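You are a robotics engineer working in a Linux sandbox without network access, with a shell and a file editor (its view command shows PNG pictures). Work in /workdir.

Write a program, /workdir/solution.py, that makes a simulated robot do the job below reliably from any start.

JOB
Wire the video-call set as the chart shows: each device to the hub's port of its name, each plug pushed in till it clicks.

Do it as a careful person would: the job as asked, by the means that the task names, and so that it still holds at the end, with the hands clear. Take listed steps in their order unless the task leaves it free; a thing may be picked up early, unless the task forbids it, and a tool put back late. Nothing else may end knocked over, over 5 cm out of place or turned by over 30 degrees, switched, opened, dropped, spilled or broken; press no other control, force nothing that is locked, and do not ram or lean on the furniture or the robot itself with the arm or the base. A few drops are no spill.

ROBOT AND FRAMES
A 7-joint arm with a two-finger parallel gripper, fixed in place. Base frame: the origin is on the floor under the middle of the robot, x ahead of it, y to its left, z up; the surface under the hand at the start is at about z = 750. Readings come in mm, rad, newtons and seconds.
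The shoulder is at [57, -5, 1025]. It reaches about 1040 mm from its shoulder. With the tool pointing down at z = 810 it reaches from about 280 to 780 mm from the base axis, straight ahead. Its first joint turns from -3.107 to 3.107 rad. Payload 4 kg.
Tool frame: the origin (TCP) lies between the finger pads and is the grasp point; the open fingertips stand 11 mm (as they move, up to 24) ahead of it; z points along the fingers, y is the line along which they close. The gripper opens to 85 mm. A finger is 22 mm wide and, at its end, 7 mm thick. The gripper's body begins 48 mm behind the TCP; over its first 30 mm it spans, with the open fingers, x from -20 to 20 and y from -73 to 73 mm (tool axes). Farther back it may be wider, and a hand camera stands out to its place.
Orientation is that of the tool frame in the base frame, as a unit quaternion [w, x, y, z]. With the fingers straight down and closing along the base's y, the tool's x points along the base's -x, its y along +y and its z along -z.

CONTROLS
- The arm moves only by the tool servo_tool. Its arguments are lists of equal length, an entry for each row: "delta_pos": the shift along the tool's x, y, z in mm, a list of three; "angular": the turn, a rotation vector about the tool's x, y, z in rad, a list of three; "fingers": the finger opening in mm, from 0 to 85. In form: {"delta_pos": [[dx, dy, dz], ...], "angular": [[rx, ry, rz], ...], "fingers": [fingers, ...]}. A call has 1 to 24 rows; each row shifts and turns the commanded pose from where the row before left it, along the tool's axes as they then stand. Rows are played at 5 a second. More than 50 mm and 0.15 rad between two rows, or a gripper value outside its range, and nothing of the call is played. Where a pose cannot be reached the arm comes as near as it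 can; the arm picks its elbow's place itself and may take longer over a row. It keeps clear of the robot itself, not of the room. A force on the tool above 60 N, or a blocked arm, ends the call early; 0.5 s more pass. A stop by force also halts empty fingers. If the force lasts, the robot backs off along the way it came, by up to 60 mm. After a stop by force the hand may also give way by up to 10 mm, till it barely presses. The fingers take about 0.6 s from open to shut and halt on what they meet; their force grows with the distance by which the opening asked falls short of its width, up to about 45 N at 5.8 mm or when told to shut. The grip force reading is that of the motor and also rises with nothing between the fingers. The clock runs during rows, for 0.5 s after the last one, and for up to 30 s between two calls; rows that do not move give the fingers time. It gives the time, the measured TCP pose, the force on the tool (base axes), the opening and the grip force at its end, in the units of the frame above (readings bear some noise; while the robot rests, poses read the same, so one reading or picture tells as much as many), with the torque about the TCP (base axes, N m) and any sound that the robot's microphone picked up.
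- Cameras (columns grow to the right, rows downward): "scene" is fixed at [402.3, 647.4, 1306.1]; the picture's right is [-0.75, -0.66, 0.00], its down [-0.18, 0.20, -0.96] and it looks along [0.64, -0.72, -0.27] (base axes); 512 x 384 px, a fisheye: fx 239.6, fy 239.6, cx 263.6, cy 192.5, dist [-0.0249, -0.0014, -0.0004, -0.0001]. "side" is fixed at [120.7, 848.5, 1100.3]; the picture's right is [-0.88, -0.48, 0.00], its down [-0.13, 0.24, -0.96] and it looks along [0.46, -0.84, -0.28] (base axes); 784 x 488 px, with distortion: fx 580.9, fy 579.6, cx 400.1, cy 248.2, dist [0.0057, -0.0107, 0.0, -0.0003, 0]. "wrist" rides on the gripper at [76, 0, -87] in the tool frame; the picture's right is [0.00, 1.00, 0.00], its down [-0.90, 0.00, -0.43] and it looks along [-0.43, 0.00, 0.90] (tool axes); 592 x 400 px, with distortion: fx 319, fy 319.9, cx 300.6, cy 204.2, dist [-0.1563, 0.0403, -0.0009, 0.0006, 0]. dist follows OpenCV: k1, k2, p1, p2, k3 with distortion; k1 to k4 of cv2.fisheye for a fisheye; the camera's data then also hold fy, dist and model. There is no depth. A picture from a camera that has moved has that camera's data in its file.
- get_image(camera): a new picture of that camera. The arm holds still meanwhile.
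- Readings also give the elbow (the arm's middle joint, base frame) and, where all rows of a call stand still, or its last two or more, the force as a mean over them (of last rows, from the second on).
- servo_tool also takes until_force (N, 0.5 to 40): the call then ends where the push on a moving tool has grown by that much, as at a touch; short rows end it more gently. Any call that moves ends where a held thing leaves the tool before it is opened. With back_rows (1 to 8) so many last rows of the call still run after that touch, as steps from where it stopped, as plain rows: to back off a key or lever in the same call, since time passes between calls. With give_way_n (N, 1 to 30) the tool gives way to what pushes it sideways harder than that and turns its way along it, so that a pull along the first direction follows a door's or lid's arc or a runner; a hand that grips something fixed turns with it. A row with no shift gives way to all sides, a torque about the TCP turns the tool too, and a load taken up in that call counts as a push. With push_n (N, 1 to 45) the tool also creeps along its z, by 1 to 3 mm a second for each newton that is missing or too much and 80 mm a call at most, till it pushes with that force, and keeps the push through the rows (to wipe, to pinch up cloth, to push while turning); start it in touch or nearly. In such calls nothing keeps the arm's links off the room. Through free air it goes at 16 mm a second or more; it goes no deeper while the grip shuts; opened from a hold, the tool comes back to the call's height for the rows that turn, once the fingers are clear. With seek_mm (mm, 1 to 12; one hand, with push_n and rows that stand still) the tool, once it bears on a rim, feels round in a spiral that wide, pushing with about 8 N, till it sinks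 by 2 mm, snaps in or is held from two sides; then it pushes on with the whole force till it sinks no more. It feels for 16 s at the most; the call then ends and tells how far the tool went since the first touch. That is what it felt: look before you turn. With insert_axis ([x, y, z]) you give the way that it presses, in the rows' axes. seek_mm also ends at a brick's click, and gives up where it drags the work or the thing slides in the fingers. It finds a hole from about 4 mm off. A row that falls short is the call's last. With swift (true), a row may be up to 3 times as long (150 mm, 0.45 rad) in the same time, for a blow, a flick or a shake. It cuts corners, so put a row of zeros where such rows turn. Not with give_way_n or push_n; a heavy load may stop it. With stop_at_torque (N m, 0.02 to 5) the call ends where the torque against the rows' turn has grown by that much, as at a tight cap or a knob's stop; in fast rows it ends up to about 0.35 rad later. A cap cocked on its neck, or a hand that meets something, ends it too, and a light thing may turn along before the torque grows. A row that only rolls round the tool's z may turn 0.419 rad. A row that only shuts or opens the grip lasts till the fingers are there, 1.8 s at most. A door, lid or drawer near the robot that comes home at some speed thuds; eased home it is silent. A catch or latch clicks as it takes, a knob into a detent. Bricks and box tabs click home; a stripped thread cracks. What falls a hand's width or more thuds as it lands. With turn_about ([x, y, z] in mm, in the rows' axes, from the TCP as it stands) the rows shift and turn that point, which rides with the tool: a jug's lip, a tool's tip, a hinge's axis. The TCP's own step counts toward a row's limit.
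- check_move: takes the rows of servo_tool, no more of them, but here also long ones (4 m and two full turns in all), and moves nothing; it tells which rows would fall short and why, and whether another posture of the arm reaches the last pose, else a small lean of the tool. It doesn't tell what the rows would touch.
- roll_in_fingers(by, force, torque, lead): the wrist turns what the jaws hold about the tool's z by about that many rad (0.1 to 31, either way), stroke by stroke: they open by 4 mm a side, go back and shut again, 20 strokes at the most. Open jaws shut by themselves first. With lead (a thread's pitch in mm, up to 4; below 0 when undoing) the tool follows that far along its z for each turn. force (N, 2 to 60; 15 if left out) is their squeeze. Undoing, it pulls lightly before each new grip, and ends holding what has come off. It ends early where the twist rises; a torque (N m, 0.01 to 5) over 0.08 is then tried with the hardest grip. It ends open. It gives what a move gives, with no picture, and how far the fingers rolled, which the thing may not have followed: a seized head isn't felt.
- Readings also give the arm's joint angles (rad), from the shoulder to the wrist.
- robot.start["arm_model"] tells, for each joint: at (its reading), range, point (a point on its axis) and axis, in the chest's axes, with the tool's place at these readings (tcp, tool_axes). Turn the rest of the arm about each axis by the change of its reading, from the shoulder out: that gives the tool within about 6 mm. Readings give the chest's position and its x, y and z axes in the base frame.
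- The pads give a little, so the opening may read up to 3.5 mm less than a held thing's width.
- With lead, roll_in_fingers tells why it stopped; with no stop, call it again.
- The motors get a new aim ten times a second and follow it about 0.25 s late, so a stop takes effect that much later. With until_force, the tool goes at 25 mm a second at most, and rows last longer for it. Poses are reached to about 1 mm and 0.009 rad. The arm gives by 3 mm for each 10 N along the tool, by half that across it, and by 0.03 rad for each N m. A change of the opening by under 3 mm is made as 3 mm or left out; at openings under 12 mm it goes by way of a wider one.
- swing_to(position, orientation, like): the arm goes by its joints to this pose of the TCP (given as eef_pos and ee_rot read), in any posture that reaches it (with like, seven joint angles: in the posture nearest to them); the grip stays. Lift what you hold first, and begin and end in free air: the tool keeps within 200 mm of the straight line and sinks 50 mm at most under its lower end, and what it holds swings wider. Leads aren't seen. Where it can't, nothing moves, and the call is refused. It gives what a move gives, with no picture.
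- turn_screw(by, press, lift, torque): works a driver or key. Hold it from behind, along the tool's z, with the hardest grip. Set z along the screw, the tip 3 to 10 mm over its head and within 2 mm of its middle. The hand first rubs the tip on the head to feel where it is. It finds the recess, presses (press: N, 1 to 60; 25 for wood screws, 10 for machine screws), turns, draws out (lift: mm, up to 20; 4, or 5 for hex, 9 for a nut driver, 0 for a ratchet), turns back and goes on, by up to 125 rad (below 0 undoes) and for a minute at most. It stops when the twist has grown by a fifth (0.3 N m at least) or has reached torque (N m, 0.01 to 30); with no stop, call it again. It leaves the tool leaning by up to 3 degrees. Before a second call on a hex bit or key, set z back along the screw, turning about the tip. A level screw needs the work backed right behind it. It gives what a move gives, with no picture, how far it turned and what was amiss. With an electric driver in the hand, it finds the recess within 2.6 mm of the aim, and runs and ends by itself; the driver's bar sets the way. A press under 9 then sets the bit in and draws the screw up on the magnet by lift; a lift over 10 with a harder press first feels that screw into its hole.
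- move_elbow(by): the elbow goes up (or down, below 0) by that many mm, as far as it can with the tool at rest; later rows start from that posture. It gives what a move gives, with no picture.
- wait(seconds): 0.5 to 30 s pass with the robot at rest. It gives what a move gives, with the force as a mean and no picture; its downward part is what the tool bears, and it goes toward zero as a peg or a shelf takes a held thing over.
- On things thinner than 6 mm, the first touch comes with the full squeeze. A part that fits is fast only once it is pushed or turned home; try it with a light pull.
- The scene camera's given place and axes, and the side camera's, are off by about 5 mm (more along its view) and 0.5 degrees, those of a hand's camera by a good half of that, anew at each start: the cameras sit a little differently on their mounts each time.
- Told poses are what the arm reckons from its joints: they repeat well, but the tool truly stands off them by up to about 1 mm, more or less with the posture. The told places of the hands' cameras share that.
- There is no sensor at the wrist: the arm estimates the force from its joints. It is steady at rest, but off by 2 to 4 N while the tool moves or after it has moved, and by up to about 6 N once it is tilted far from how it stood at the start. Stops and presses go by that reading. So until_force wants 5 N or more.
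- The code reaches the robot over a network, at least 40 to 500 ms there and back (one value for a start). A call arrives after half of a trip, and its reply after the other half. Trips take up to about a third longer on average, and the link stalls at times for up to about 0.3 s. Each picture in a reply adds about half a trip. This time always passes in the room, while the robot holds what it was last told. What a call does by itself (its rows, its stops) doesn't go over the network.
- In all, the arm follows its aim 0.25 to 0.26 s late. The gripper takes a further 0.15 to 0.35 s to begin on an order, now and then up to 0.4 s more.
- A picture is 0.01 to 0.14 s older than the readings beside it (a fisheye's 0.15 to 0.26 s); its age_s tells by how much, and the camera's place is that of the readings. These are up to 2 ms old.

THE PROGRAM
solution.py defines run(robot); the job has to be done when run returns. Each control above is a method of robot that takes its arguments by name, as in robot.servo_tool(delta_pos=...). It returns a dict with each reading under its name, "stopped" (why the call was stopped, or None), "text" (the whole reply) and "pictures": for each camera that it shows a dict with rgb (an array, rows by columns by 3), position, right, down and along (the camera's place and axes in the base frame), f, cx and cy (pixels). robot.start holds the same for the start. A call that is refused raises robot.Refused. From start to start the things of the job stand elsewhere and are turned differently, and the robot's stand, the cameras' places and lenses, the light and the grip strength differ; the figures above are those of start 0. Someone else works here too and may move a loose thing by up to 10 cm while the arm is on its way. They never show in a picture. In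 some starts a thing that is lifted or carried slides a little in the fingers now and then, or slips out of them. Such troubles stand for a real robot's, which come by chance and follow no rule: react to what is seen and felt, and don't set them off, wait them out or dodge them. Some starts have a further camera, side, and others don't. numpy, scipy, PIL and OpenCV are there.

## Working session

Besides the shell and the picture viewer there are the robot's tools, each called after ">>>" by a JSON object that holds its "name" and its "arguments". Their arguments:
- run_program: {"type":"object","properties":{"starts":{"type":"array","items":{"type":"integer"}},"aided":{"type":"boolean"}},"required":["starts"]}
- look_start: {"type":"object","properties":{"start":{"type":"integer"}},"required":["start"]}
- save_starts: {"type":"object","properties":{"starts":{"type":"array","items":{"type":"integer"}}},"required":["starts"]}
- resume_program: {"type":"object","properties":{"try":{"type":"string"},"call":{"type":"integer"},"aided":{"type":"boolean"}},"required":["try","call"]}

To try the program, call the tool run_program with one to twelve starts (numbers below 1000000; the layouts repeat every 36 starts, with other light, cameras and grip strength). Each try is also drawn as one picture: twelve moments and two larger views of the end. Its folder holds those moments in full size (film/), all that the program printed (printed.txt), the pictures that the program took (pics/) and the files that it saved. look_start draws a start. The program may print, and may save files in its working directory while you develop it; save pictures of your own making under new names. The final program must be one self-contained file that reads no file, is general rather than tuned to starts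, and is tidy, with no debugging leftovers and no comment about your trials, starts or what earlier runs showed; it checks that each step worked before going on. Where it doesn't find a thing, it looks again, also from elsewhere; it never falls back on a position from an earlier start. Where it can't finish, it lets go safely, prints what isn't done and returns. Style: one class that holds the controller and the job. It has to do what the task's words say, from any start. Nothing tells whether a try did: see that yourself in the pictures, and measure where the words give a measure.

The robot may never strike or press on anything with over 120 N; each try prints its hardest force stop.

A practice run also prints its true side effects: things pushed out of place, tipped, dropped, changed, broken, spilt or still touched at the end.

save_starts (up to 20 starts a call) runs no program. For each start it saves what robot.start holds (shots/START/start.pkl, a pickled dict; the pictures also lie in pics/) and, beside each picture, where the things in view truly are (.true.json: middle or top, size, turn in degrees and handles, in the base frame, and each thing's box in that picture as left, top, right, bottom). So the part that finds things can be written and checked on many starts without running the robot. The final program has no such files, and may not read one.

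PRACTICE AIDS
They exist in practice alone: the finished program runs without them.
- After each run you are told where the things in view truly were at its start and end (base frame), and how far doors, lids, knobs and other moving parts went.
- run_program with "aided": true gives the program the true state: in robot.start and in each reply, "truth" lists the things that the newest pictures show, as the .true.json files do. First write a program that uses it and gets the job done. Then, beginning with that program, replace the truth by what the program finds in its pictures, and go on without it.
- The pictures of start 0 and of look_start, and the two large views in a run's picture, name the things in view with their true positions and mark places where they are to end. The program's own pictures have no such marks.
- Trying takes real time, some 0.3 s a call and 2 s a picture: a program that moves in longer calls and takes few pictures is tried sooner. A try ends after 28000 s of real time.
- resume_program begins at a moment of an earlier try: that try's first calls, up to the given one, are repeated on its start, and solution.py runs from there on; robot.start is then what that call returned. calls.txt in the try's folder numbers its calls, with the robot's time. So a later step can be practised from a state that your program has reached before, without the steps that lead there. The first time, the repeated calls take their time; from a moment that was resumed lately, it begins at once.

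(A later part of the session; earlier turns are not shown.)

```bash
cd /workdir && cat src/c_rail.py src/d_leads.py
```

```text
# ------------------------------------------------------------------------------ seeing the rail
def spot_rail(view):
    """The rail's rough pose, from the row of light plates, and how clearly they stand out."""
    xs, ys = np.arange(450.0, 860.0, 1.5), np.arange(-650.0, 850.0, 2.0)
    grid = np.stack(np.meshgrid(xs, ys, [TABLE + PORT_HEIGHT], indexing="ij"), -1)[:, :, 0]
    light = np.log(view.grey + 8)

    def at(y, z):
        return sample(light, project(view, grid + [0, y, z]))

    plate = np.min([at(y, z) for y in (-11, 11) for z in (-5, 0, 5)], 0)
    around = np.max([at(-21, 0), at(21, 0), at(-9, -16), at(9, -16)], 0)
    likeness = np.clip(np.nan_to_num(plate - around), 0, 0.5)
    best = (0.0, None)
    for yaw in np.radians(np.arange(-12, 12.1, 0.5)):
        score = sum(np.roll(likeness, (round(y * np.sin(yaw) / 1.5), round(-y * np.cos(yaw) / 2)),
                            (0, 1)) for y in PORTS)
        i, j = np.unravel_index(np.argmax(score), score.shape)
        if score[i, j] > best[0]:
            best = (score[i, j], frame(grid[i, j], yaw))
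    return best[1], best[0]


def plate_edges(view, rail, reach):
    """Points on the plates' rims (rail frame), their outward directions and the pixels found."""
    w, h = PLATE
    rim = [((0, s * w, z), (0, s, 0)) for s in (-1, 1) for z in np.linspace(-h + 3, h - 3, 6)]
    rim += [((0, y, s * h), (0, 0, s)) for s in (-1, 1) for y in np.linspace(-w + 3, w - 3, 8)]
    points = np.array([np.add(point, (0, y, 0)) for y in PORTS for point, _ in rim])
    out = np.array([way for _ in PORTS for _, way in rim], float)
    pixels = project(view, carry(rail, points))
    along = project(view, carry(rail, points + np.cross(out, (1, 0, 0)))) - pixels
    normal = along[:, ::-1] * [1, -1] / (np.linalg.norm(along, axis=1, keepdims=True) + 1e-9)
    growth = np.sum((project(view, carry(rail, points + out)) - pixels) * normal, 1)
    normal *= np.sign(growth)[:, None]
    offset, slope = find_edges(view.grey, pixels, normal, reach)
    level = np.nan_to_num(sample(view.grey, pixels), nan=1e6)
    keep = (slope > 0.08 * level) & (np.abs(growth) > 0.35) & (sample(view.free, pixels, 0) > 0.99)
    return Record(points=points[keep], normal=normal[keep],
                  pixels=(pixels + normal * offset[:, None])[keep])


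def plate_misfit(view, edges, rail, pose=None):
    off = project(view, carry(rail, edges.points), pose) - edges.pixels
    return np.sum(off * edges.normal, 1) + view.bloom


def fit_rail(view, rail, spread, reaches=(4, 2.5, 1.5), pivot=np.eye(4)):
    """The rail's pose as one view shows it, and the number of rim points that agree."""
    def moved(step):
        return rail @ pivot @ nudge(step) @ np.linalg.inv(pivot)

    step = np.zeros(6)
    for reach in reaches:
        edges = plate_edges(view, moved(step), reach)
        step = solve(lambda s: plate_misfit(view, edges, moved(s)), step, spread, reach / 4)
    return moved(step), int(np.sum(np.abs(plate_misfit(view, edges, moved(step))) < 0.7))

# ----------------------------------------------------------------------------- seeing the leads
def hues(rgb):
    """How much of each lead's colour there is, with the table as grey 1 and a plug near 1."""
    r, g, b = np.moveaxis(rgb, -1, 0)
    raw = dict(red=r - np.maximum(g, b), green=g - np.maximum(r, b), blue=b - np.maximum(r, g),
               yellow=np.minimum(r, g) - b, white=rgb.min(-1))
    return {colour: raw[colour] / kind.vivid for colour, kind in KINDS.items()}


def table_colour(view, rail):
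    grid = np.stack(np.meshgrid(np.arange(-240.0, -15, 5), np.arange(-400.0, 400, 5), [-PORT_HEIGHT]), -1)
    pixels = project(view, carry(rail, grid.reshape(-1, 3)))
    pixels = pixels[sample(view.free, pixels, 0) > 0.99].astype(int)
    shown = view.rgb[pixels[:, 1], pixels[:, 0]] if len(pixels) > 50 else view.rgb.reshape(-1, 3)
    return np.median(shown, 0) + 1


def top_view(views, rail, masked=True):
    """Maps of each colour on the table, every place taken from the view that sees it best."""
    grid = np.stack(np.meshgrid(PLAN_X, PLAN_Y, [4 - PORT_HEIGHT], indexing="ij"), -1)[:, :, 0]
    grid = carry(rail, grid)
    maps = {colour: np.zeros(grid.shape[:2], np.float32) for colour in KINDS}
    nearest = np.full(grid.shape[:2], np.inf)
    for view in views:
        pixels = project(view, grid).astype(np.float32)
        rgb = cv2.remap(view.rgb, pixels, None, cv2.INTER_LINEAR, borderMode=cv2.BORDER_REPLICATE)
        seen = cv2.remap(np.maximum(view.free, not masked), pixels, None, cv2.INTER_NEAREST) > 0
        far = np.where(seen, np.abs(grid[..., 1] - view.pose[1, 3]), np.inf)
        level = table_colour(view, rail)
        found, ground = hues(rgb / level), hues(cv2.medianBlur(rgb.astype(np.uint8), 51) / level)
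        for colour in KINDS:
            rise = np.clip(found[colour] - np.maximum(ground[colour], 0), 0, 1)
            maps[colour] = np.where(far < nearest, rise, maps[colour]).astype(np.float32)
        nearest = np.minimum(nearest, far)
    return maps, np.isfinite(nearest)


def read(image, points, outside=0.0):
    """A top view's values at points of the rail's frame."""
    cells = np.moveaxis(np.asarray(points)[..., :2] - [PLAN_X[0], PLAN_Y[0]], -1, 0)
    return ndimage.map_coordinates(image, cells.reshape(2, -1), order=1, cval=outside).reshape(cells.shape[1:])


def unit(angle):
    return np.stack([np.cos(angle), np.sin(angle)], -1)


def patch(xs, ys):
    return np.stack(np.meshgrid(xs, ys), -1).reshape(-1, 2)


def placed(points, at, yaw):
    """Points of a flat frame at each of the places and yaws."""
    yaw = np.asarray(yaw)[..., None]
    return (np.asarray(at)[..., None, :] + points[:, :1] * unit(yaw)
            + points[:, 1:] * unit(yaw + np.pi / 2))


def match_plug(image, kind, at):
    """The place and yaw near a point where a plug's outline fits best, and how well."""
    x, y = kind.length / 2, kind.width / 2
    parts = ((1.0, patch(np.linspace(2 - x, x - 2, 7), [1.5 - y, 0, y - 1.5])),
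             (-0.5, patch(np.linspace(2 - x, x - 2, 5), [-y - 3, y + 3])),
             (-0.2, patch([x + 2.5, -x - 3.5], [-y, y])),
             (0.4, patch(-x - np.array([4.0, 9, 14, 19]), [0])),
             (-0.2, patch(x + np.array([3.0, 13, 17]), [0])))
    points = np.concatenate([part for _, part in parts])
    weights = np.concatenate([np.full(len(part), share / len(part)) for share, part in parts])
    best = np.r_[at, 0.0]
    for shifts, turns in ((np.arange(-8, 9, 2), np.arange(36) * np.pi / 18),
                          (np.arange(-2, 2.1, 0.5), np.linspace(-0.15, 0.15, 11))):
        trials = best + np.stack(np.meshgrid(shifts, shifts, turns), -1).reshape(-1, 3)
        scores = read(image, placed(points, trials[:, :2], trials[:, 2])) @ weights
        best = trials[np.argmax(scores)]
    fill = read(image, placed(parts[0][1], best[:2], best[2])).mean()
    return best[:2], float(wrapped(best[2])), float(min(scores.max(), 1.3 * fill))


def find_plugs(maps):
    """All plugs that lie in the top view."""
    plugs = []
    for colour, kind in KINDS.items():
        thick = cv2.GaussianBlur(cv2.erode(maps[colour], np.ones((5, 5))), (0, 0), 2.5)
        peaks = (thick > 0.35) & (thick == cv2.dilate(thick, np.ones((13, 13))))
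        seeds = sorted(np.argwhere(peaks), key=lambda cell: -thick[tuple(cell)])[:14]
        found = [match_plug(maps[colour], kind, cell + [PLAN_X[0], PLAN_Y[0]]) for cell in seeds]
        for at, yaw, score in sorted(found, key=lambda match: -match[2]):
            taken = [point for plug in plugs for point in
                     (plug.at, plug.at + unit(plug.yaw) * (20 if colour != plug.colour else 8),
                      plug.at - 8 * unit(plug.yaw))]
            if score > 0.6 and all(np.linalg.norm(at - point) > 11 for point in taken):
                plugs.append(Record(colour=colour, kind=kind, at=at, yaw=yaw, score=score))
    return plugs


def rear(plug):
    return plug.at - unit(plug.yaw) * (plug.kind.length / 2 + RELIEF)


def trace(maps, plug, goals, step=5.0):
    """Follows a plug's cable. Gives its course and which of the goal points it ends at, if any."""
    own = cv2.GaussianBlur(maps[plug.colour], (0, 0), 1.0)
    cover = np.max([maps[colour] for colour in KINDS if colour != plug.colour], 0)
    gains = np.maximum(np.minimum(own, 0.3) + 0.5 * own, 0.4 * np.minimum(cover, 0.5)) - 0.25
    turns = np.linspace(-0.48, 0.48, 17)
    paths, yaw, bend, score = rear(plug)[None, None], np.array([plug.yaw + np.pi]), np.zeros(1), np.zeros(1)
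    best, ended = (-np.inf, paths[0]), (0.0, None, None)
    for count in range(1, int((CABLE + 50) / step)):
        parent, turn = np.repeat(np.arange(len(yaw)), len(turns)), np.tile(turns, len(yaw))
        yaw = yaw[parent] + turn
        at = paths[parent, -1] + step * unit(yaw)
        score = score[parent] + read(gains, at, -0.25) - 2 * turn ** 2 - 2 * (turn - bend[parent]) ** 2
        order = np.argsort(-score)
        keys = np.round(at[order] / 2) @ [1, 1e3] + 1e6 * np.round(yaw[order] / 0.2)
        keep = order[np.sort(np.unique(keys, return_index=True)[1])[:150]]
        paths = np.concatenate([paths[parent[keep]], at[keep, None]], 1)
        yaw, bend, score = yaw[keep], turn[keep], score[keep]
        if score[0] > best[0]:
            best = (score[0], paths[0])
        for index, goal in enumerate(goals if count * step > CABLE - 60 else ()):
            off = np.linalg.norm(paths[:, -1] - goal, axis=1)
            rating = np.where(off < 6, score / count - 0.01 * off, 0)
            if rating.max() > max(ended[0], 0.08):
                ended = (rating.max(), paths[np.argmax(rating)], index)
    return ended[1:] if ended[2] is not None else (best[1], None)


def lies_over(maps, upper, lower):
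    """Above zero where the first lead lies on the second, below zero where it lies under it."""
    def dense(path):
        return ndimage.zoom(path, (5, 1), order=1)

    def shown(lead, path, near):
        values = read(maps[lead.colour], path)
        return np.mean(np.minimum(values[near] / np.median(values), 1))

    a, b = dense(upper.course), dense(lower.course)
    apart = np.linalg.norm(a[:, None] - b, axis=2)
    if apart.min() > 2:
        return 0.0
    return shown(upper, a, apart.min(1) <= 2) - shown(lower, b, apart.min(0) <= 2)


def outline_course(plugs, cable):
    """A lead's course from tip to tip."""
    ends = [plug.at + np.arange(plug.kind.length / 2 + plug.kind.tip, -22, -5)[:, None] * unit(plug.yaw)
            for plug in plugs]
    return np.concatenate([ends[0], cable] + [end[::-1] for end in ends[1:]])


def cells(points):
    return np.round(np.asarray(points) - [PLAN_X[0], PLAN_Y[0]])[..., ::-1].astype(np.int32)


def strangers(scene, colour):
    """Where the top view shows something other than a lead of that colour."""
    return np.max([scene.fixed] + [scene.maps[other] for other in KINDS if other != colour], 0)


def room_round(scene, lead):
    """How far each place of the table is from all but this lead."""
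    own = np.zeros(scene.fixed.shape, np.uint8)
    cv2.polylines(own, [cells(lead.course)], False, 1, 9)
    for plug in lead.plugs:
        span = plug.at + np.outer([-12, 12 + plug.kind.tip], unit(plug.yaw))
        cv2.polylines(own, [cells(span)], False, 1, int(plug.kind.width + 8))
    taken = np.max([scene.fixed] + [image * (1 - own * (colour in (lead.colour, "white")))
                                    for colour, image in scene.maps.items()], 0) > 0.3
    taken[PLAN_X < EDGE + 4] = False
    return cv2.distanceTransform(np.uint8(~taken & scene.seen), cv2.DIST_L2, 5)


def lies_free(scene, plug):
    """Tells whether nothing lies over a plug or where the fingers would close on it."""
    half, side = plug.kind.length / 2, plug.kind.width / 2
    beside = np.concatenate([patch(np.arange(-half - 3, 4), way * np.arange(side + 4, side + 14))
                             for way in (-1, 1)])
    near = np.concatenate([beside, patch(np.arange(-half - 5, half + plug.kind.tip + 3),
                                         np.arange(-side - 3, side + 4))])
    others = np.max([scene.fixed] + [image for colour, image in scene.maps.items()
                                     if colour not in (plug.colour, "white")], 0)
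    metal = (near[:, 0] > half - 3) & (np.abs(near[:, 1]) < side + 2)
    hits = (read(others, placed(near, plug.at, plug.yaw)) > 0.4).sum()
    hits += (read(scene.maps[plug.colour], placed(beside, plug.at, plug.yaw)) > 0.4).sum()
    if plug.colour != "white":
        hits += (read(scene.maps["white"], placed(near[~metal], plug.at, plug.yaw)) > 0.4).sum()
    return hits < 8


def cable_frame(cable, index):
    """The place and the direction of a cable at one of its points."""
    dx, dy = cable[min(index + 2, len(cable) - 1)] - cable[max(index - 2, 0)]
    return cable[index], np.arctan2(dy, dx)


def pinch_is_free(scene, lead, index):
    """Tells whether the cable shows at this point, with nothing else where the fingers would close."""
    at, along = cable_frame(lead.cable, index)
    across = np.arange(-15.0, 16)
    own = read(scene.maps[lead.colour], placed(patch(np.arange(-10.0, 11), across), at, along))
    own = own.reshape(len(across), -1)
    others = read(strangers(scene, lead.colour), placed(patch(np.arange(-13.0, 14), across), at, along))
    hits = (others > 0.4).sum() + (own[np.abs(across) > 6] > 0.4).sum()
    return hits < 6 and own[np.abs(across) < 3].max(0).mean() > 0.25


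def make_lead(plugs, cable, rows):
    """A lead with its loose plugs, its cable's course and the rows of the chart that it can serve."""
    return Record(colour=plugs[0].colour, plugs=plugs, cable=cable, rows=rows,
                  course=outline_course(plugs, cable))


def touches(one, other):
    return np.linalg.norm(one.course[:, None] - other.course, axis=2).min() < 4


def crowding(room, kind, spots, yaw):
    """A cost for laying a plug at each of the spots, by how near other things are."""
    free = read(room, placed(patch([-20.0, -8, 4, 16, 26], [0]), spots, yaw)).min(-1)
    return (np.clip(kind.width / 2 + 26 - free, 0, 24) / 10) ** 2 + 9 * (spots[:, 0] > -60)


def first_plug_strain(other, port, other_port):
    """A cost for plugging one end in while the other lies there: it shouldn't be dragged or crossed."""
    side = (other[..., 1] - port) * np.sign(other_port - port)
    apart = np.hypot(side, other[..., 0] + 60)
    return np.maximum(apart - 170, 0) / 40 + np.maximum(55 - side, 0) / 12 + np.abs(side - 90) / 400


def carry_stations(at, facing, plugs, covered, spot, yaw, longer):
    """Places, yaws and heights for the pinched middle of a lead, and how many lead up to its pause.

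    The lead is stood up over its plugs, or drawn out backwards where a wired one covers it,
    carried with the plugs hanging, and laid down backwards so that they point ahead."""
    hang = HANG + longer
    top = np.array([np.clip(plugs[0], -185, -185 if covered else -115), plugs[1]])
    stations = [(at, facing, 0.0)]
    stations += [(top + (at - top) * np.cos(turn), facing, (hang - 25) * np.sin(turn))
                 for turn in (0.15, 0.5, 0.85, 1.2, np.pi / 2)]
    end = spot + (18 + longer) * unit(yaw)
    stations += [(top, facing, hang + 40), ((min(end[0], -140), end[1]), yaw, hang + 40), (end, yaw, hang + 30)]
    pause = len(stations)
    stations += [(end - (155 + longer) * (np.cos(turn)) * unit(yaw), yaw, (hang - 27) * np.sin(turn))
                 for turn in (np.pi / 2, 1.3, 1.0, 0.7, 0.4, 0.06)]
    return stations, pause
```

```bash
cd /workdir && cat src/e_plug.py src/f_arm.py src/g_plugging.py
```

```text
# ------------------------------------------------------------------------ seeing a plug close by
def plug_corners(kind):
    """The corners of a plug's body, which has rounded long edges and tapers at its rear."""
    quarter = np.radians([0, 30, 60, 90])
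    ring = np.concatenate([(np.array([kind.width, kind.height]) / 2 - kind.corner
                            + kind.corner * unit(quarter)) * signs
                           for signs in ((1, 1), (1, -1), (-1, 1), (-1, -1))])
    half = kind.length / 2
    return np.concatenate([np.c_[np.full(len(ring), x), ring * scale] for x, scale in
                           ((half, 0.94), (half - 0.7, 1.0), (3 - half, 1.0), (-half, 0.8))])


def plug_edges(view, image, kind, pose, reach):
    """Points on a plug's outline (its frame), their outward directions and the pixels found."""
    corners = plug_corners(kind)
    pixels = project(view, carry(pose, corners))
    hull = cv2.convexHull(pixels.astype(np.float32), returnPoints=False)[:, 0]
    points, normals = [], []
    for a, b in zip(hull, np.roll(hull, -1)):
        side = pixels[b] - pixels[a]
        count = int(np.linalg.norm(side) / 2.5)
        normal = side[::-1] * [1, -1] / (np.linalg.norm(side) + 1e-9)
        normal *= np.sign(normal @ (pixels[a] - pixels.mean(0)))
        points += [corners[a] + (corners[b] - corners[a]) * (k + 0.5) / count for k in range(count)]
        normals += [normal] * count
    points, normals = np.reshape(points, (-1, 3)), np.reshape(normals, (-1, 2))
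    pixels = project(view, carry(pose, points))
    offset, slope = find_edges(image, pixels, normals, reach)
    pixels = pixels + normals * offset[:, None]
    inside, outside = (sample(image, pixels + way * normals, 0.0) for way in (-3.0, 3.0))
    keep = (slope > 0.025) & (inside > 0.2) & (outside < 0.65 * inside)
    return Record(points=points[keep], normal=normals[keep], pixels=pixels[keep], of=len(points))


def fit_plug(views, colour, pose, spread, reaches=(9, 5, 3, 2)):
    """A plug's pose as the views show it, and the share of its outline that agrees in each."""
    images = [view.hues[colour] for view in views]

    def misfits(step):
        return [np.sum((project(view, carry(pose @ nudge(step), edges.points)) - edges.pixels)
                       * edges.normal, 1) for view, edges in zip(views, found)]

    step = np.zeros(6)
    for reach in reaches:
        found = [plug_edges(view, image, KINDS[colour], pose @ nudge(step), reach)
                 for view, image in zip(views, images)]
        step = solve(lambda s: np.concatenate(misfits(s)), step, np.asarray(spread), reach / 3)
    shares = [np.sum(np.abs(misfit) < 1.2) / max(edges.of, 1) for misfit, edges in zip(misfits(step), found)]
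    return pose @ nudge(step), shares

Step = namedtuple("Step", "cost name lead row take info", defaults=[None])


class Setback(Exception):
    """A step didn't work; the job looks again and goes on."""


class WiringJob:
    """The arm's controller and the job."""

    def __init__(self, robot):
        self.robot = robot
        self.reading = robot.start
        self.aim = self.tool()
        self.fingers = OPEN
        self.heard = []
        model = robot.start["arm_model"]
        chest = np.eye(4)
        chest[:3, :3] = np.array(robot.start["chest axes"]).T
        chest[:3, 3] = robot.start["chest position"]
        joints = carry(chest, model["point"])
        self.shoulder = joints[1]
        self.upper_arm = np.linalg.norm(joints[3] - joints[1])
        self.forearm = np.linalg.norm(joints[5] - joints[3])
        self.hand_length = np.linalg.norm(carry(chest, model["tcp"]) - joints[5])
        self.camera = np.linalg.inv(self.aim) @ camera_pose(robot.start["pictures"]["wrist"])
        self.mount = np.eye(4)  # how the camera sits off its told place
        self.bloom = 0.0  # by how many pixels light things spread in its pictures
        self.rail = None
        self.idle = np.zeros(3)  # the force reading with nothing touched
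        self.home = set()  # the ports whose plugs have clicked
        self.way_back = []  # poses that lead to where what the hand holds can be put down
        self.tried = Counter()

    # ---------------------------------------------------------------------------------- motion
    def tool(self):
        w, x, y, z = self.reading["ee_rot"]
        pose = frame(self.reading["eef_pos"])
        pose[:3, :3] = Rotation.from_quat([x, y, z, w]).as_matrix()
        return pose

    def force(self):
        return np.array(self.reading.get("mean force", self.reading["contact_force"]), float)

    def command(self, control, **arguments):
        self.reading = getattr(self.robot, control)(**arguments)
        if self.reading.get("heard"):
            self.heard.append(str(self.reading["heard"]))

    def slack(self, pose):
        """How well the arm reaches a pose: above zero, it does."""
        to_wrist = pose[:3, 3] - self.hand_length * pose[:3, 2] - self.shoulder
        span = np.linalg.norm(to_wrist)
        way = to_wrist / span
        up = np.array([0, 0, 1.0]) - way * way[2]
        along = (span ** 2 + self.upper_arm ** 2 - self.forearm ** 2) / (2 * span)
        rise = np.sqrt(max(self.upper_arm ** 2 - along ** 2, 0.0))
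        forearm = to_wrist - along * way - rise * up / np.linalg.norm(up)
        bend = np.arccos(np.clip(forearm @ pose[:3, 2] / np.linalg.norm(forearm), -1, 1))
        return min(span - 255, self.upper_arm + self.forearm - 12 - span, 200 * (1.95 - bend))

    def clear(self, pose, gap):
        """Tells whether the hand at this pose keeps off the rail and what stands on it."""
        x, y, z = carry(np.linalg.inv(self.rail) @ pose, hand_points(gap)).T
        hit = (((x > -10) & (z < -22)) | ((x > -3) & (z < 32)) | ((x > 70) & (z < 260))
               | ((x > 0) & (np.abs(y) > 140) & (z < 106)))
        for port in self.home:
            hit |= (x > -43) & (np.abs(y - port) < 11) & (np.abs(z) < 8)
        return not hit.any()

    def play(self, poses, step=45.0, rest=0, **options):
        """Plays rows from the aim through the poses. Tells whether all of them ran."""
        path = [self.aim] + route(self.aim, poses, step) + [poses[-1]] * rest
        rows = [between(a, b) for a, b in zip(path, path[1:])]
        self.aim = poses[-1]
        for first in range(0, len(rows), 24):
            part = np.array(rows[first:first + 24])
            self.command("servo_tool", delta_pos=part[:, :3].tolist(), angular=part[:, 3:].tolist(),
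                         fingers=[self.fingers] * len(part), **options)
            if self.reading["stopped"] or "out of reach" in self.reading["text"]:
                self.aim = self.tool()
                return False
        return True

    def trust_reading(self):
        """Draws the aim towards the measured pose, so that no error builds up between them."""
        error = between(self.aim, self.tool())
        near = np.linalg.norm(error[:3]) < 2 and np.linalg.norm(error[3:]) < 0.015
        self.aim = self.aim @ nudge(error * (0.5 if near else 1.0))

    def move(self, *poses, step=45.0, rest=0, within=3.0):
        """Goes through the poses in free air and makes sure that the tool got there."""
        if min(map(self.slack, poses)) < -8:
            raise Setback("a pose is out of reach")
        for _ in range(3):
            self.trust_reading()
            ran = self.play(poses, step, rest)
            error = between(poses[-1], self.tool())
            if np.linalg.norm(error[:3]) < within and np.linalg.norm(error[3:]) < 0.03:
                return
            if not ran or np.linalg.norm(self.force()) > 12:
                raise Setback("the arm was held up on its way")
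            poses = poses[-1:]
        if np.linalg.norm(error[:3]) > 3:
            raise Setback("the arm doesn't reach its aim")

    def passable(self, pose):
        """The nearest pose that the arm reaches with the hand clear of the rail."""
        outward = np.r_[unit(np.arctan2(pose[1, 3], pose[0, 3])), 0]
        for size in range(0, 200, 4):
            for way in (-outward, outward, np.array([0, 0, 1.0])):
                other = shifted(pose, size * way)
                if self.slack(other) > 0 and self.clear(other, self.fingers):
                    return other
        raise Setback("there is no way for the arm")

    def travel(self, *poses, step=42.0, rest=1):
        """Like move, but round what the arm doesn't reach and over the rail."""
        path = route(self.aim, poses, step)
        self.move(*map(self.passable, path[:-1]), path[-1], step=step + 6, rest=rest)

    def grip(self, opening):
        self.fingers = float(opening)
        self.play([self.aim], rest=2)

    def swing(self, pose):
        """Goes to a pose high above the table in a posture that leaves the wrist room to turn."""
        x, y, z, w = Rotation.from_matrix(pose[:3, :3]).as_quat()
        like = [float(np.arctan2(pose[1, 3], pose[0, 3])), 0.4, 0.0, 1.9, 0.0, 0.3, 0.0]
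        self.command("swing_to", position=pose[:3, 3].tolist(), orientation=[w, x, y, z], like=like)
        self.aim = self.tool()

    def look(self):
        """A view from the hand's camera."""
        reply = self.robot.get_image(camera="wrist")
        if reply.get("heard"):
            self.heard.append(str(reply["heard"]))
        return self.view_of(reply["pictures"]["wrist"], self.reading["finger_gap"])

    def view_of(self, picture, gap):
        rgb = np.asarray(picture["rgb"], np.float32)
        view = Record(rgb=rgb, grey=rgb.mean(2), told=camera_pose(picture), dist=picture["dist"],
                      focal=np.array([picture["f"], picture["fy"]]),
                      centre=np.array([picture["cx"], picture["cy"]]), bloom=self.bloom)
        view.pose = view.told @ self.mount
        view.free = np.ones(rgb.shape[:2], np.float32)
        for block in finger_blocks(gap):
            pixels = project(view, block, self.camera @ self.mount)
            cv2.fillConvexPoly(view.free, cv2.convexHull(np.round(pixels).astype(np.int32)), 0.0)
        view.free = cv2.erode(view.free, np.ones((13, 13)))
        if self.rail is not None:
            view.hues = hues(rgb / table_colour(view, self.rail))
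        return view

    def eye_at(self, target, distance, yaw=0.0, tilt=0.45, roll=0.0, above=0.0):
        """The tool pose that sees a point from so far, that many rad above the picture's middle."""
        pose = hand((0, 0, 0), yaw, tilt, roll)
        seen = carry(pose @ self.camera, distance * np.array([0, -np.sin(above), np.cos(above)]))
        return shifted(pose, np.asarray(target) - seen)

    # -------------------------------------------------------------------------------- the rail
    def find_rail(self):
        self.swing(hand((500, 100, 1020), tilt=0.6))
        for y in (100, 300, -100, 200, 0):
            self.move(hand((500, y, 980), tilt=0.7), rest=1)
            rough, score = spot_rail(self.look())
            if score < 1.5:
                continue
            self.move(self.eye_at(rough[:3, 3], 290, heading(rough), 0.55, above=0.25), rest=1)
            view = self.look()
            rough, score = spot_rail(view)
            if score > 2.0:
                self.rail, agreeing = fit_rail(view, rough, LOOSE_RAIL)
                self.note("rail", score, agreeing, self.rail[:3, 3].round(1))
                if agreeing > 100:
                    return
        raise Setback("the hub isn't to be seen")

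    def calibrate(self):
        """Looks at the ports from several sides and fits the rail's pose and the camera's mount."""
        views = []
        for y, yaw, tilt, roll in ((260, 0.5, 0.9, 0.0), (200, -0.1, 0.6, -0.3), (60, -0.5, 0.8, 0.0),
                                   (0, 0.0, 0.45, 0.0), (-60, 0.5, 0.8, 0.0), (-200, 0.1, 0.6, 0.3),
                                   (-260, -0.5, 0.9, 0.0)):
            options = [self.eye_at(carry(self.rail, (0, y, 0)), 215, heading(self.rail) + yaw,
                                   tilt * less, roll, above) for less in (1.0, 0.85, 0.7, 0.55)
                       for above in (0.25,)]
            pose = next((pose for pose in options if self.slack(pose) > 0), None)
            if pose is not None:
                self.move(pose, rest=2)
                views.append(self.look())
        self.fit_mount(views)

    def fit_mount(self, views):
        found = []
        for view in views:
            seen, agreeing = fit_rail(view, self.rail, LOOSE_RAIL, (7, 4, 2.5, 1.5))
            if agreeing > 50:
                found.append((view, plate_edges(view, seen, 1.5)))
        if len(found) < 4:
            raise Setback("the ports are not seen well enough")
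        level = frame((*self.rail[:2, 3], TABLE + PORT_HEIGHT), heading(self.rail))

        def misfit(steps):
            mount, rail, *wobbles = map(nudge, steps[:-1].reshape(-1, 6))
            return steps[-1] + np.concatenate(
                [plate_misfit(view, edges, level @ rail, view.told @ mount @ wobble)
                 for (view, edges), wobble in zip(found, wobbles)])

        spread = np.r_[3, 3, 5, [0.004] * 3, 10, 10, 1.5, 1e-3, 5e-4, 0.05,
                       np.tile([0.3] * 3 + [0.001] * 3, len(found)), 0.5]
        steps = np.zeros(len(spread))
        for scale in (4.0, 1.0, 0.5):
            steps = solve(misfit, steps, spread, scale)
        self.mount, self.rail = nudge(steps[:6]), level @ nudge(steps[6:12])
        self.bloom += steps[-1]
        self.note("calib", steps[:6].round(4).tolist(), round(self.bloom, 2), np.median(np.abs(misfit(steps))).round(2), self.rail[:3, 3].round(1).tolist())


    # ------------------------------------------------------------------------------- plugging in
    def on_table(self, at, yaw=0.0, height=0.0):
        """A pose in the base frame from a place of the top view."""
        return self.rail @ frame((*at, height - PORT_HEIGHT), yaw)

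    def before_port(self, port, kind, depth, rail=None):
        """The pose of a plug whose tip is that deep in the port."""
        return (self.rail if rail is None else rail) @ frame((depth - kind.tip - kind.length / 2, port, 0))

    def grasp_tilt(self, plug, port):
        """A tilt of the tool with which it can both take the plug and push it home, or None."""
        lying = self.on_table(plug.at, plug.yaw, plug.kind.height / 2)
        for tilt in (0.6, 0.7, 0.5, 0.8, 0.42, 0.34):
            grasp = plug_grasp(plug.kind, tilt)
            poses = [lying @ grasp, shifted(lying @ grasp, (0, 0, 60)),
                     self.before_port(port, plug.kind, -45) @ grasp,
                     self.before_port(port, plug.kind, plug.kind.tip + 28) @ grasp]
            if min(map(self.slack, poses)) > 2 and all(
                    self.clear(shifted(poses[0], (0, 0, up)), plug.kind.width + 12) for up in (0, 10, 20, 30)):
                return tilt
        return None

    def take_plug(self, plug, tilt):
        """Grasps a plug that lies on the table. Gives its pose in the tool's frame."""
        kind, grasp = plug.kind, plug_grasp(plug.kind, tilt)
        lying = self.on_table(plug.at, plug.yaw, kind.height / 2)
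        self.fingers = kind.width + 12
        self.travel(shifted(lying @ grasp, (0, 0, 70)), shifted(lying @ grasp, (0, 0, 25)), rest=2)
        view = self.look()
        at, yaw, score = match_plug(top_view([view], self.rail, False)[0][plug.colour], kind, plug.at)
        lying, (share,) = fit_plug([view], plug.colour, self.on_table(at, yaw, kind.height / 2), LYING)
        self.note("take", plug.colour, plug.at.round(), round(plug.yaw, 2), "tilt", tilt, "moved", (at - plug.at).round(1), round(score, 2), "share", round(share, 2))
        if score < 0.5 or share < 0.4 or abs(wrapped(yaw - plug.yaw)) > 0.35:
            raise Setback(f"the {plug.colour} plug isn't where it was")
        self.move(shifted(lying @ grasp, (0, 0, 14)), lying @ grasp, step=15, rest=1)
        lying = np.linalg.inv(self.tool()) @ lying
        self.grip(0)
        self.note("gap", self.reading["finger_gap"], self.reading["grip_force"], self.force(), between(np.linalg.inv(grasp), lying).round(3))
        if not -1.4 < self.reading["finger_gap"] - kind.width < 1.5:
            raise Setback(f"the {plug.colour} plug isn't gripped by its sides")
        return np.linalg.inv(grasp) @ nudge(between(np.linalg.inv(grasp), lying) * [1, 0, 1, 0, 1, 0])

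    def holds(self, kind):
        return self.reading["finger_gap"] > kind.width - 3.5

    def line_up(self, colour, held, port):
        """Brings a held plug before a port. Gives its pose in the hand and the rail's, as seen."""
        kind, grasp = KINDS[colour], np.linalg.inv(held)
        start = self.aim @ held
        x, y, _ = carry(np.linalg.inv(self.rail), start[:3, 3])
        raised = self.on_table((min(x, -70), y), heading(start) - heading(self.rail), PORT_HEIGHT + 30)
        over = shifted(self.before_port(port, kind, -35), (0, 0, 30))
        self.way_back = [shifted(self.aim, (0, 0, 2))]
        self.move(shifted(self.aim, (0, 0, 20)), step=20, within=5)
        self.way_back[:0] = [raised @ grasp, self.aim]
        self.travel(raised @ grasp, over @ grasp, self.before_port(port, kind, -22) @ grasp, step=25, rest=2)
        self.way_back[:0] = [self.aim, over @ grasp]
        if not self.holds(kind):
            raise Setback(f"the {colour} plug slipped out of the fingers")
        view = self.look()
        tool = view.told @ np.linalg.inv(self.camera)
        seen, (share,) = fit_plug([view], colour, tool @ held, IN_HAND)
        free, (share2,) = fit_plug([view], colour, seen, [4, 1, 4, 0.01, 0.2, 0.05], (3, 2))
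        near = frame((0, port, 0))
        rail, agreeing = fit_rail(view, self.rail, NEAR_RAIL, (5, 2.5, 1.5), near)
        self.note("in hand", between(tool @ held, seen).round(3), round(share, 2), "free", between(seen, free).round(3), round(share2, 2), "rail", between(self.rail @ near, rail @ near).round(3), agreeing)
        if share < 0.4:
            raise Setback(f"the {colour} plug has moved in the fingers")
        return np.linalg.inv(tool) @ seen, rail if agreeing > 15 else self.rail

    def depth(self, kind, held, port, rail):
        """Where the held plug's tip is, seen from the mouth of the port."""
        tip = carry(np.linalg.inv(rail) @ self.tool() @ held, (kind.length / 2 + kind.tip, 0, 0))
        return tip - [0, port, 0]

    def insert(self, kind, held, port, rail):
        """Feels for the port with the plug's tip and pushes the plug in where it gives."""
        grasp = np.linalg.inv(held)
        for side, up in PROBES:
            before, inside = (self.before_port(port, kind, depth, rail) @ frame((0, side, up)) @ grasp
                              for depth in (-5, 8))
            self.move(before, step=12, rest=2, within=0.8)
            self.idle = self.force()
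            self.play([inside], step=3, until_force=7)
            tip = self.depth(kind, held, port, rail)
            self.note("probe", side, up, "tip", tip.round(1), "F", (self.force() - self.idle).round(1))
            if tip[0] > 0.6 and self.holds(kind) and self.press(kind, held, port, rail):
                return
            if not self.holds(kind):
                raise Setback("the plug slipped out of the fingers")
            self.aim = self.tool()
            self.move(shifted(self.aim, -rail[:3, 0] * (self.depth(kind, held, port, rail)[0] + 6)), step=8)
        raise Setback("the plug doesn't find the port")

    def press(self, kind, held, port, rail):
        """Pushes straight along the port with a rising force, until the plug clicks.

        Tells whether the plug got well into the port."""
        self.aim = start = self.tool()
        axes, ahead, push = rail[:3, :3], np.zeros(3), 0.0
        for _ in range(14):
            short = kind.tip - self.depth(kind, held, port, rail)[0]
            if self.clicked() or push > (50 if short < 7 else 24) or short < -4:
                break
            force = (self.force() - self.idle) @ axes
            more = np.clip((54 - push) * 0.35, 1.0, 4.0 if push > 5 else 6.0)
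            ahead += [more, 0.12 * force[1], 0.12 * force[2] + 0.18 * more]
            ran = self.play([shifted(start, axes @ ahead)], step=3, rest=2)
            push = -(self.force() - self.idle) @ axes[:, 0]
            self.note("  push", ahead.round(1), "tip", self.depth(kind, held, port, rail).round(1), "F", (self.force() - self.idle).round(1), "rot", between(start, self.tool())[3:].round(3), self.reading["finger_gap"], self.heard)
            if not ran:
                break
        entered = self.clicked() or self.depth(kind, held, port, rail)[0] > kind.tip - 7
        self.play([shifted(self.tool(), -axes[:, 0] * 0.05 * push)], step=8, rest=1)
        return entered

    def clicked(self):
        return any("snap" in sound or "click" in sound for sound in self.heard)

    def let_go(self, opening, back=45.0):
        """Opens the fingers and draws them back along the tool."""
        self.way_back = []
        self.grip(opening)
        self.aim = self.tool()
        self.move(self.passable(self.aim @ frame((0, 0, -back))), step=25, rest=1)

    def seat(self, colour, port):
        """How far the plug in a port stands out from it, as a close view shows; None with no plug."""
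        kind, view = KINDS[colour], self.look()
        near = frame((0, port, 0))
        rail, _ = fit_rail(view, self.rail, NEAR_RAIL, (5, 2.5, 1.5), near)
        fits = [fit_plug([view], colour, self.before_port(port, kind, kind.tip - out, rail), SEATED, (5, 3, 2))
                for out in (0, 4, 8)]
        pose, (share,) = max(fits, key=lambda fit: fit[1][0])
        out = -between(self.before_port(port, kind, kind.tip, rail), pose)[0]
        self.note("seat", colour, port, round(out, 1), round(share, 2))
        return out if share > 0.3 else None, rail

    def plug_in(self, plug, port, tilt):
        held, rail = self.line_up(plug.colour, self.take_plug(plug, tilt), port)
        self.heard.clear()
        self.insert(plug.kind, held, port, rail)
        self.let_go(plug.kind.width + 10)
        self.make_fast(plug.colour, port, tilt)

    def make_fast(self, colour, port, tilt):
        """Makes sure that a plug in its port is home, with a new grip and a new push if need be."""
        kind, grasp = KINDS[colour], plug_grasp(KINDS[colour], tilt)
        for attempt in range(4):
            out, rail = self.seat(colour, port)
            if self.clicked() and (out is None or out < 2.5) or attempt and out is not None and out < 1.2:
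                self.home.add(port)
                return
            if out is None:
                raise Setback(f"the {colour} plug isn't in its port")
            self.heard.clear()
            pose = self.before_port(port, kind, kind.tip - out, rail) @ frame((-3, 0, -1)) @ grasp
            self.move(pose @ frame((0, 0, -25)), pose, step=15, rest=2, within=1.0)
            self.idle = self.force()
            self.grip(0)
            self.press(kind, np.linalg.inv(grasp) @ frame((3, 0, 1)), port, rail)
            self.let_go(kind.width + 10)
        raise Setback(f"the {colour} plug doesn't click")
```

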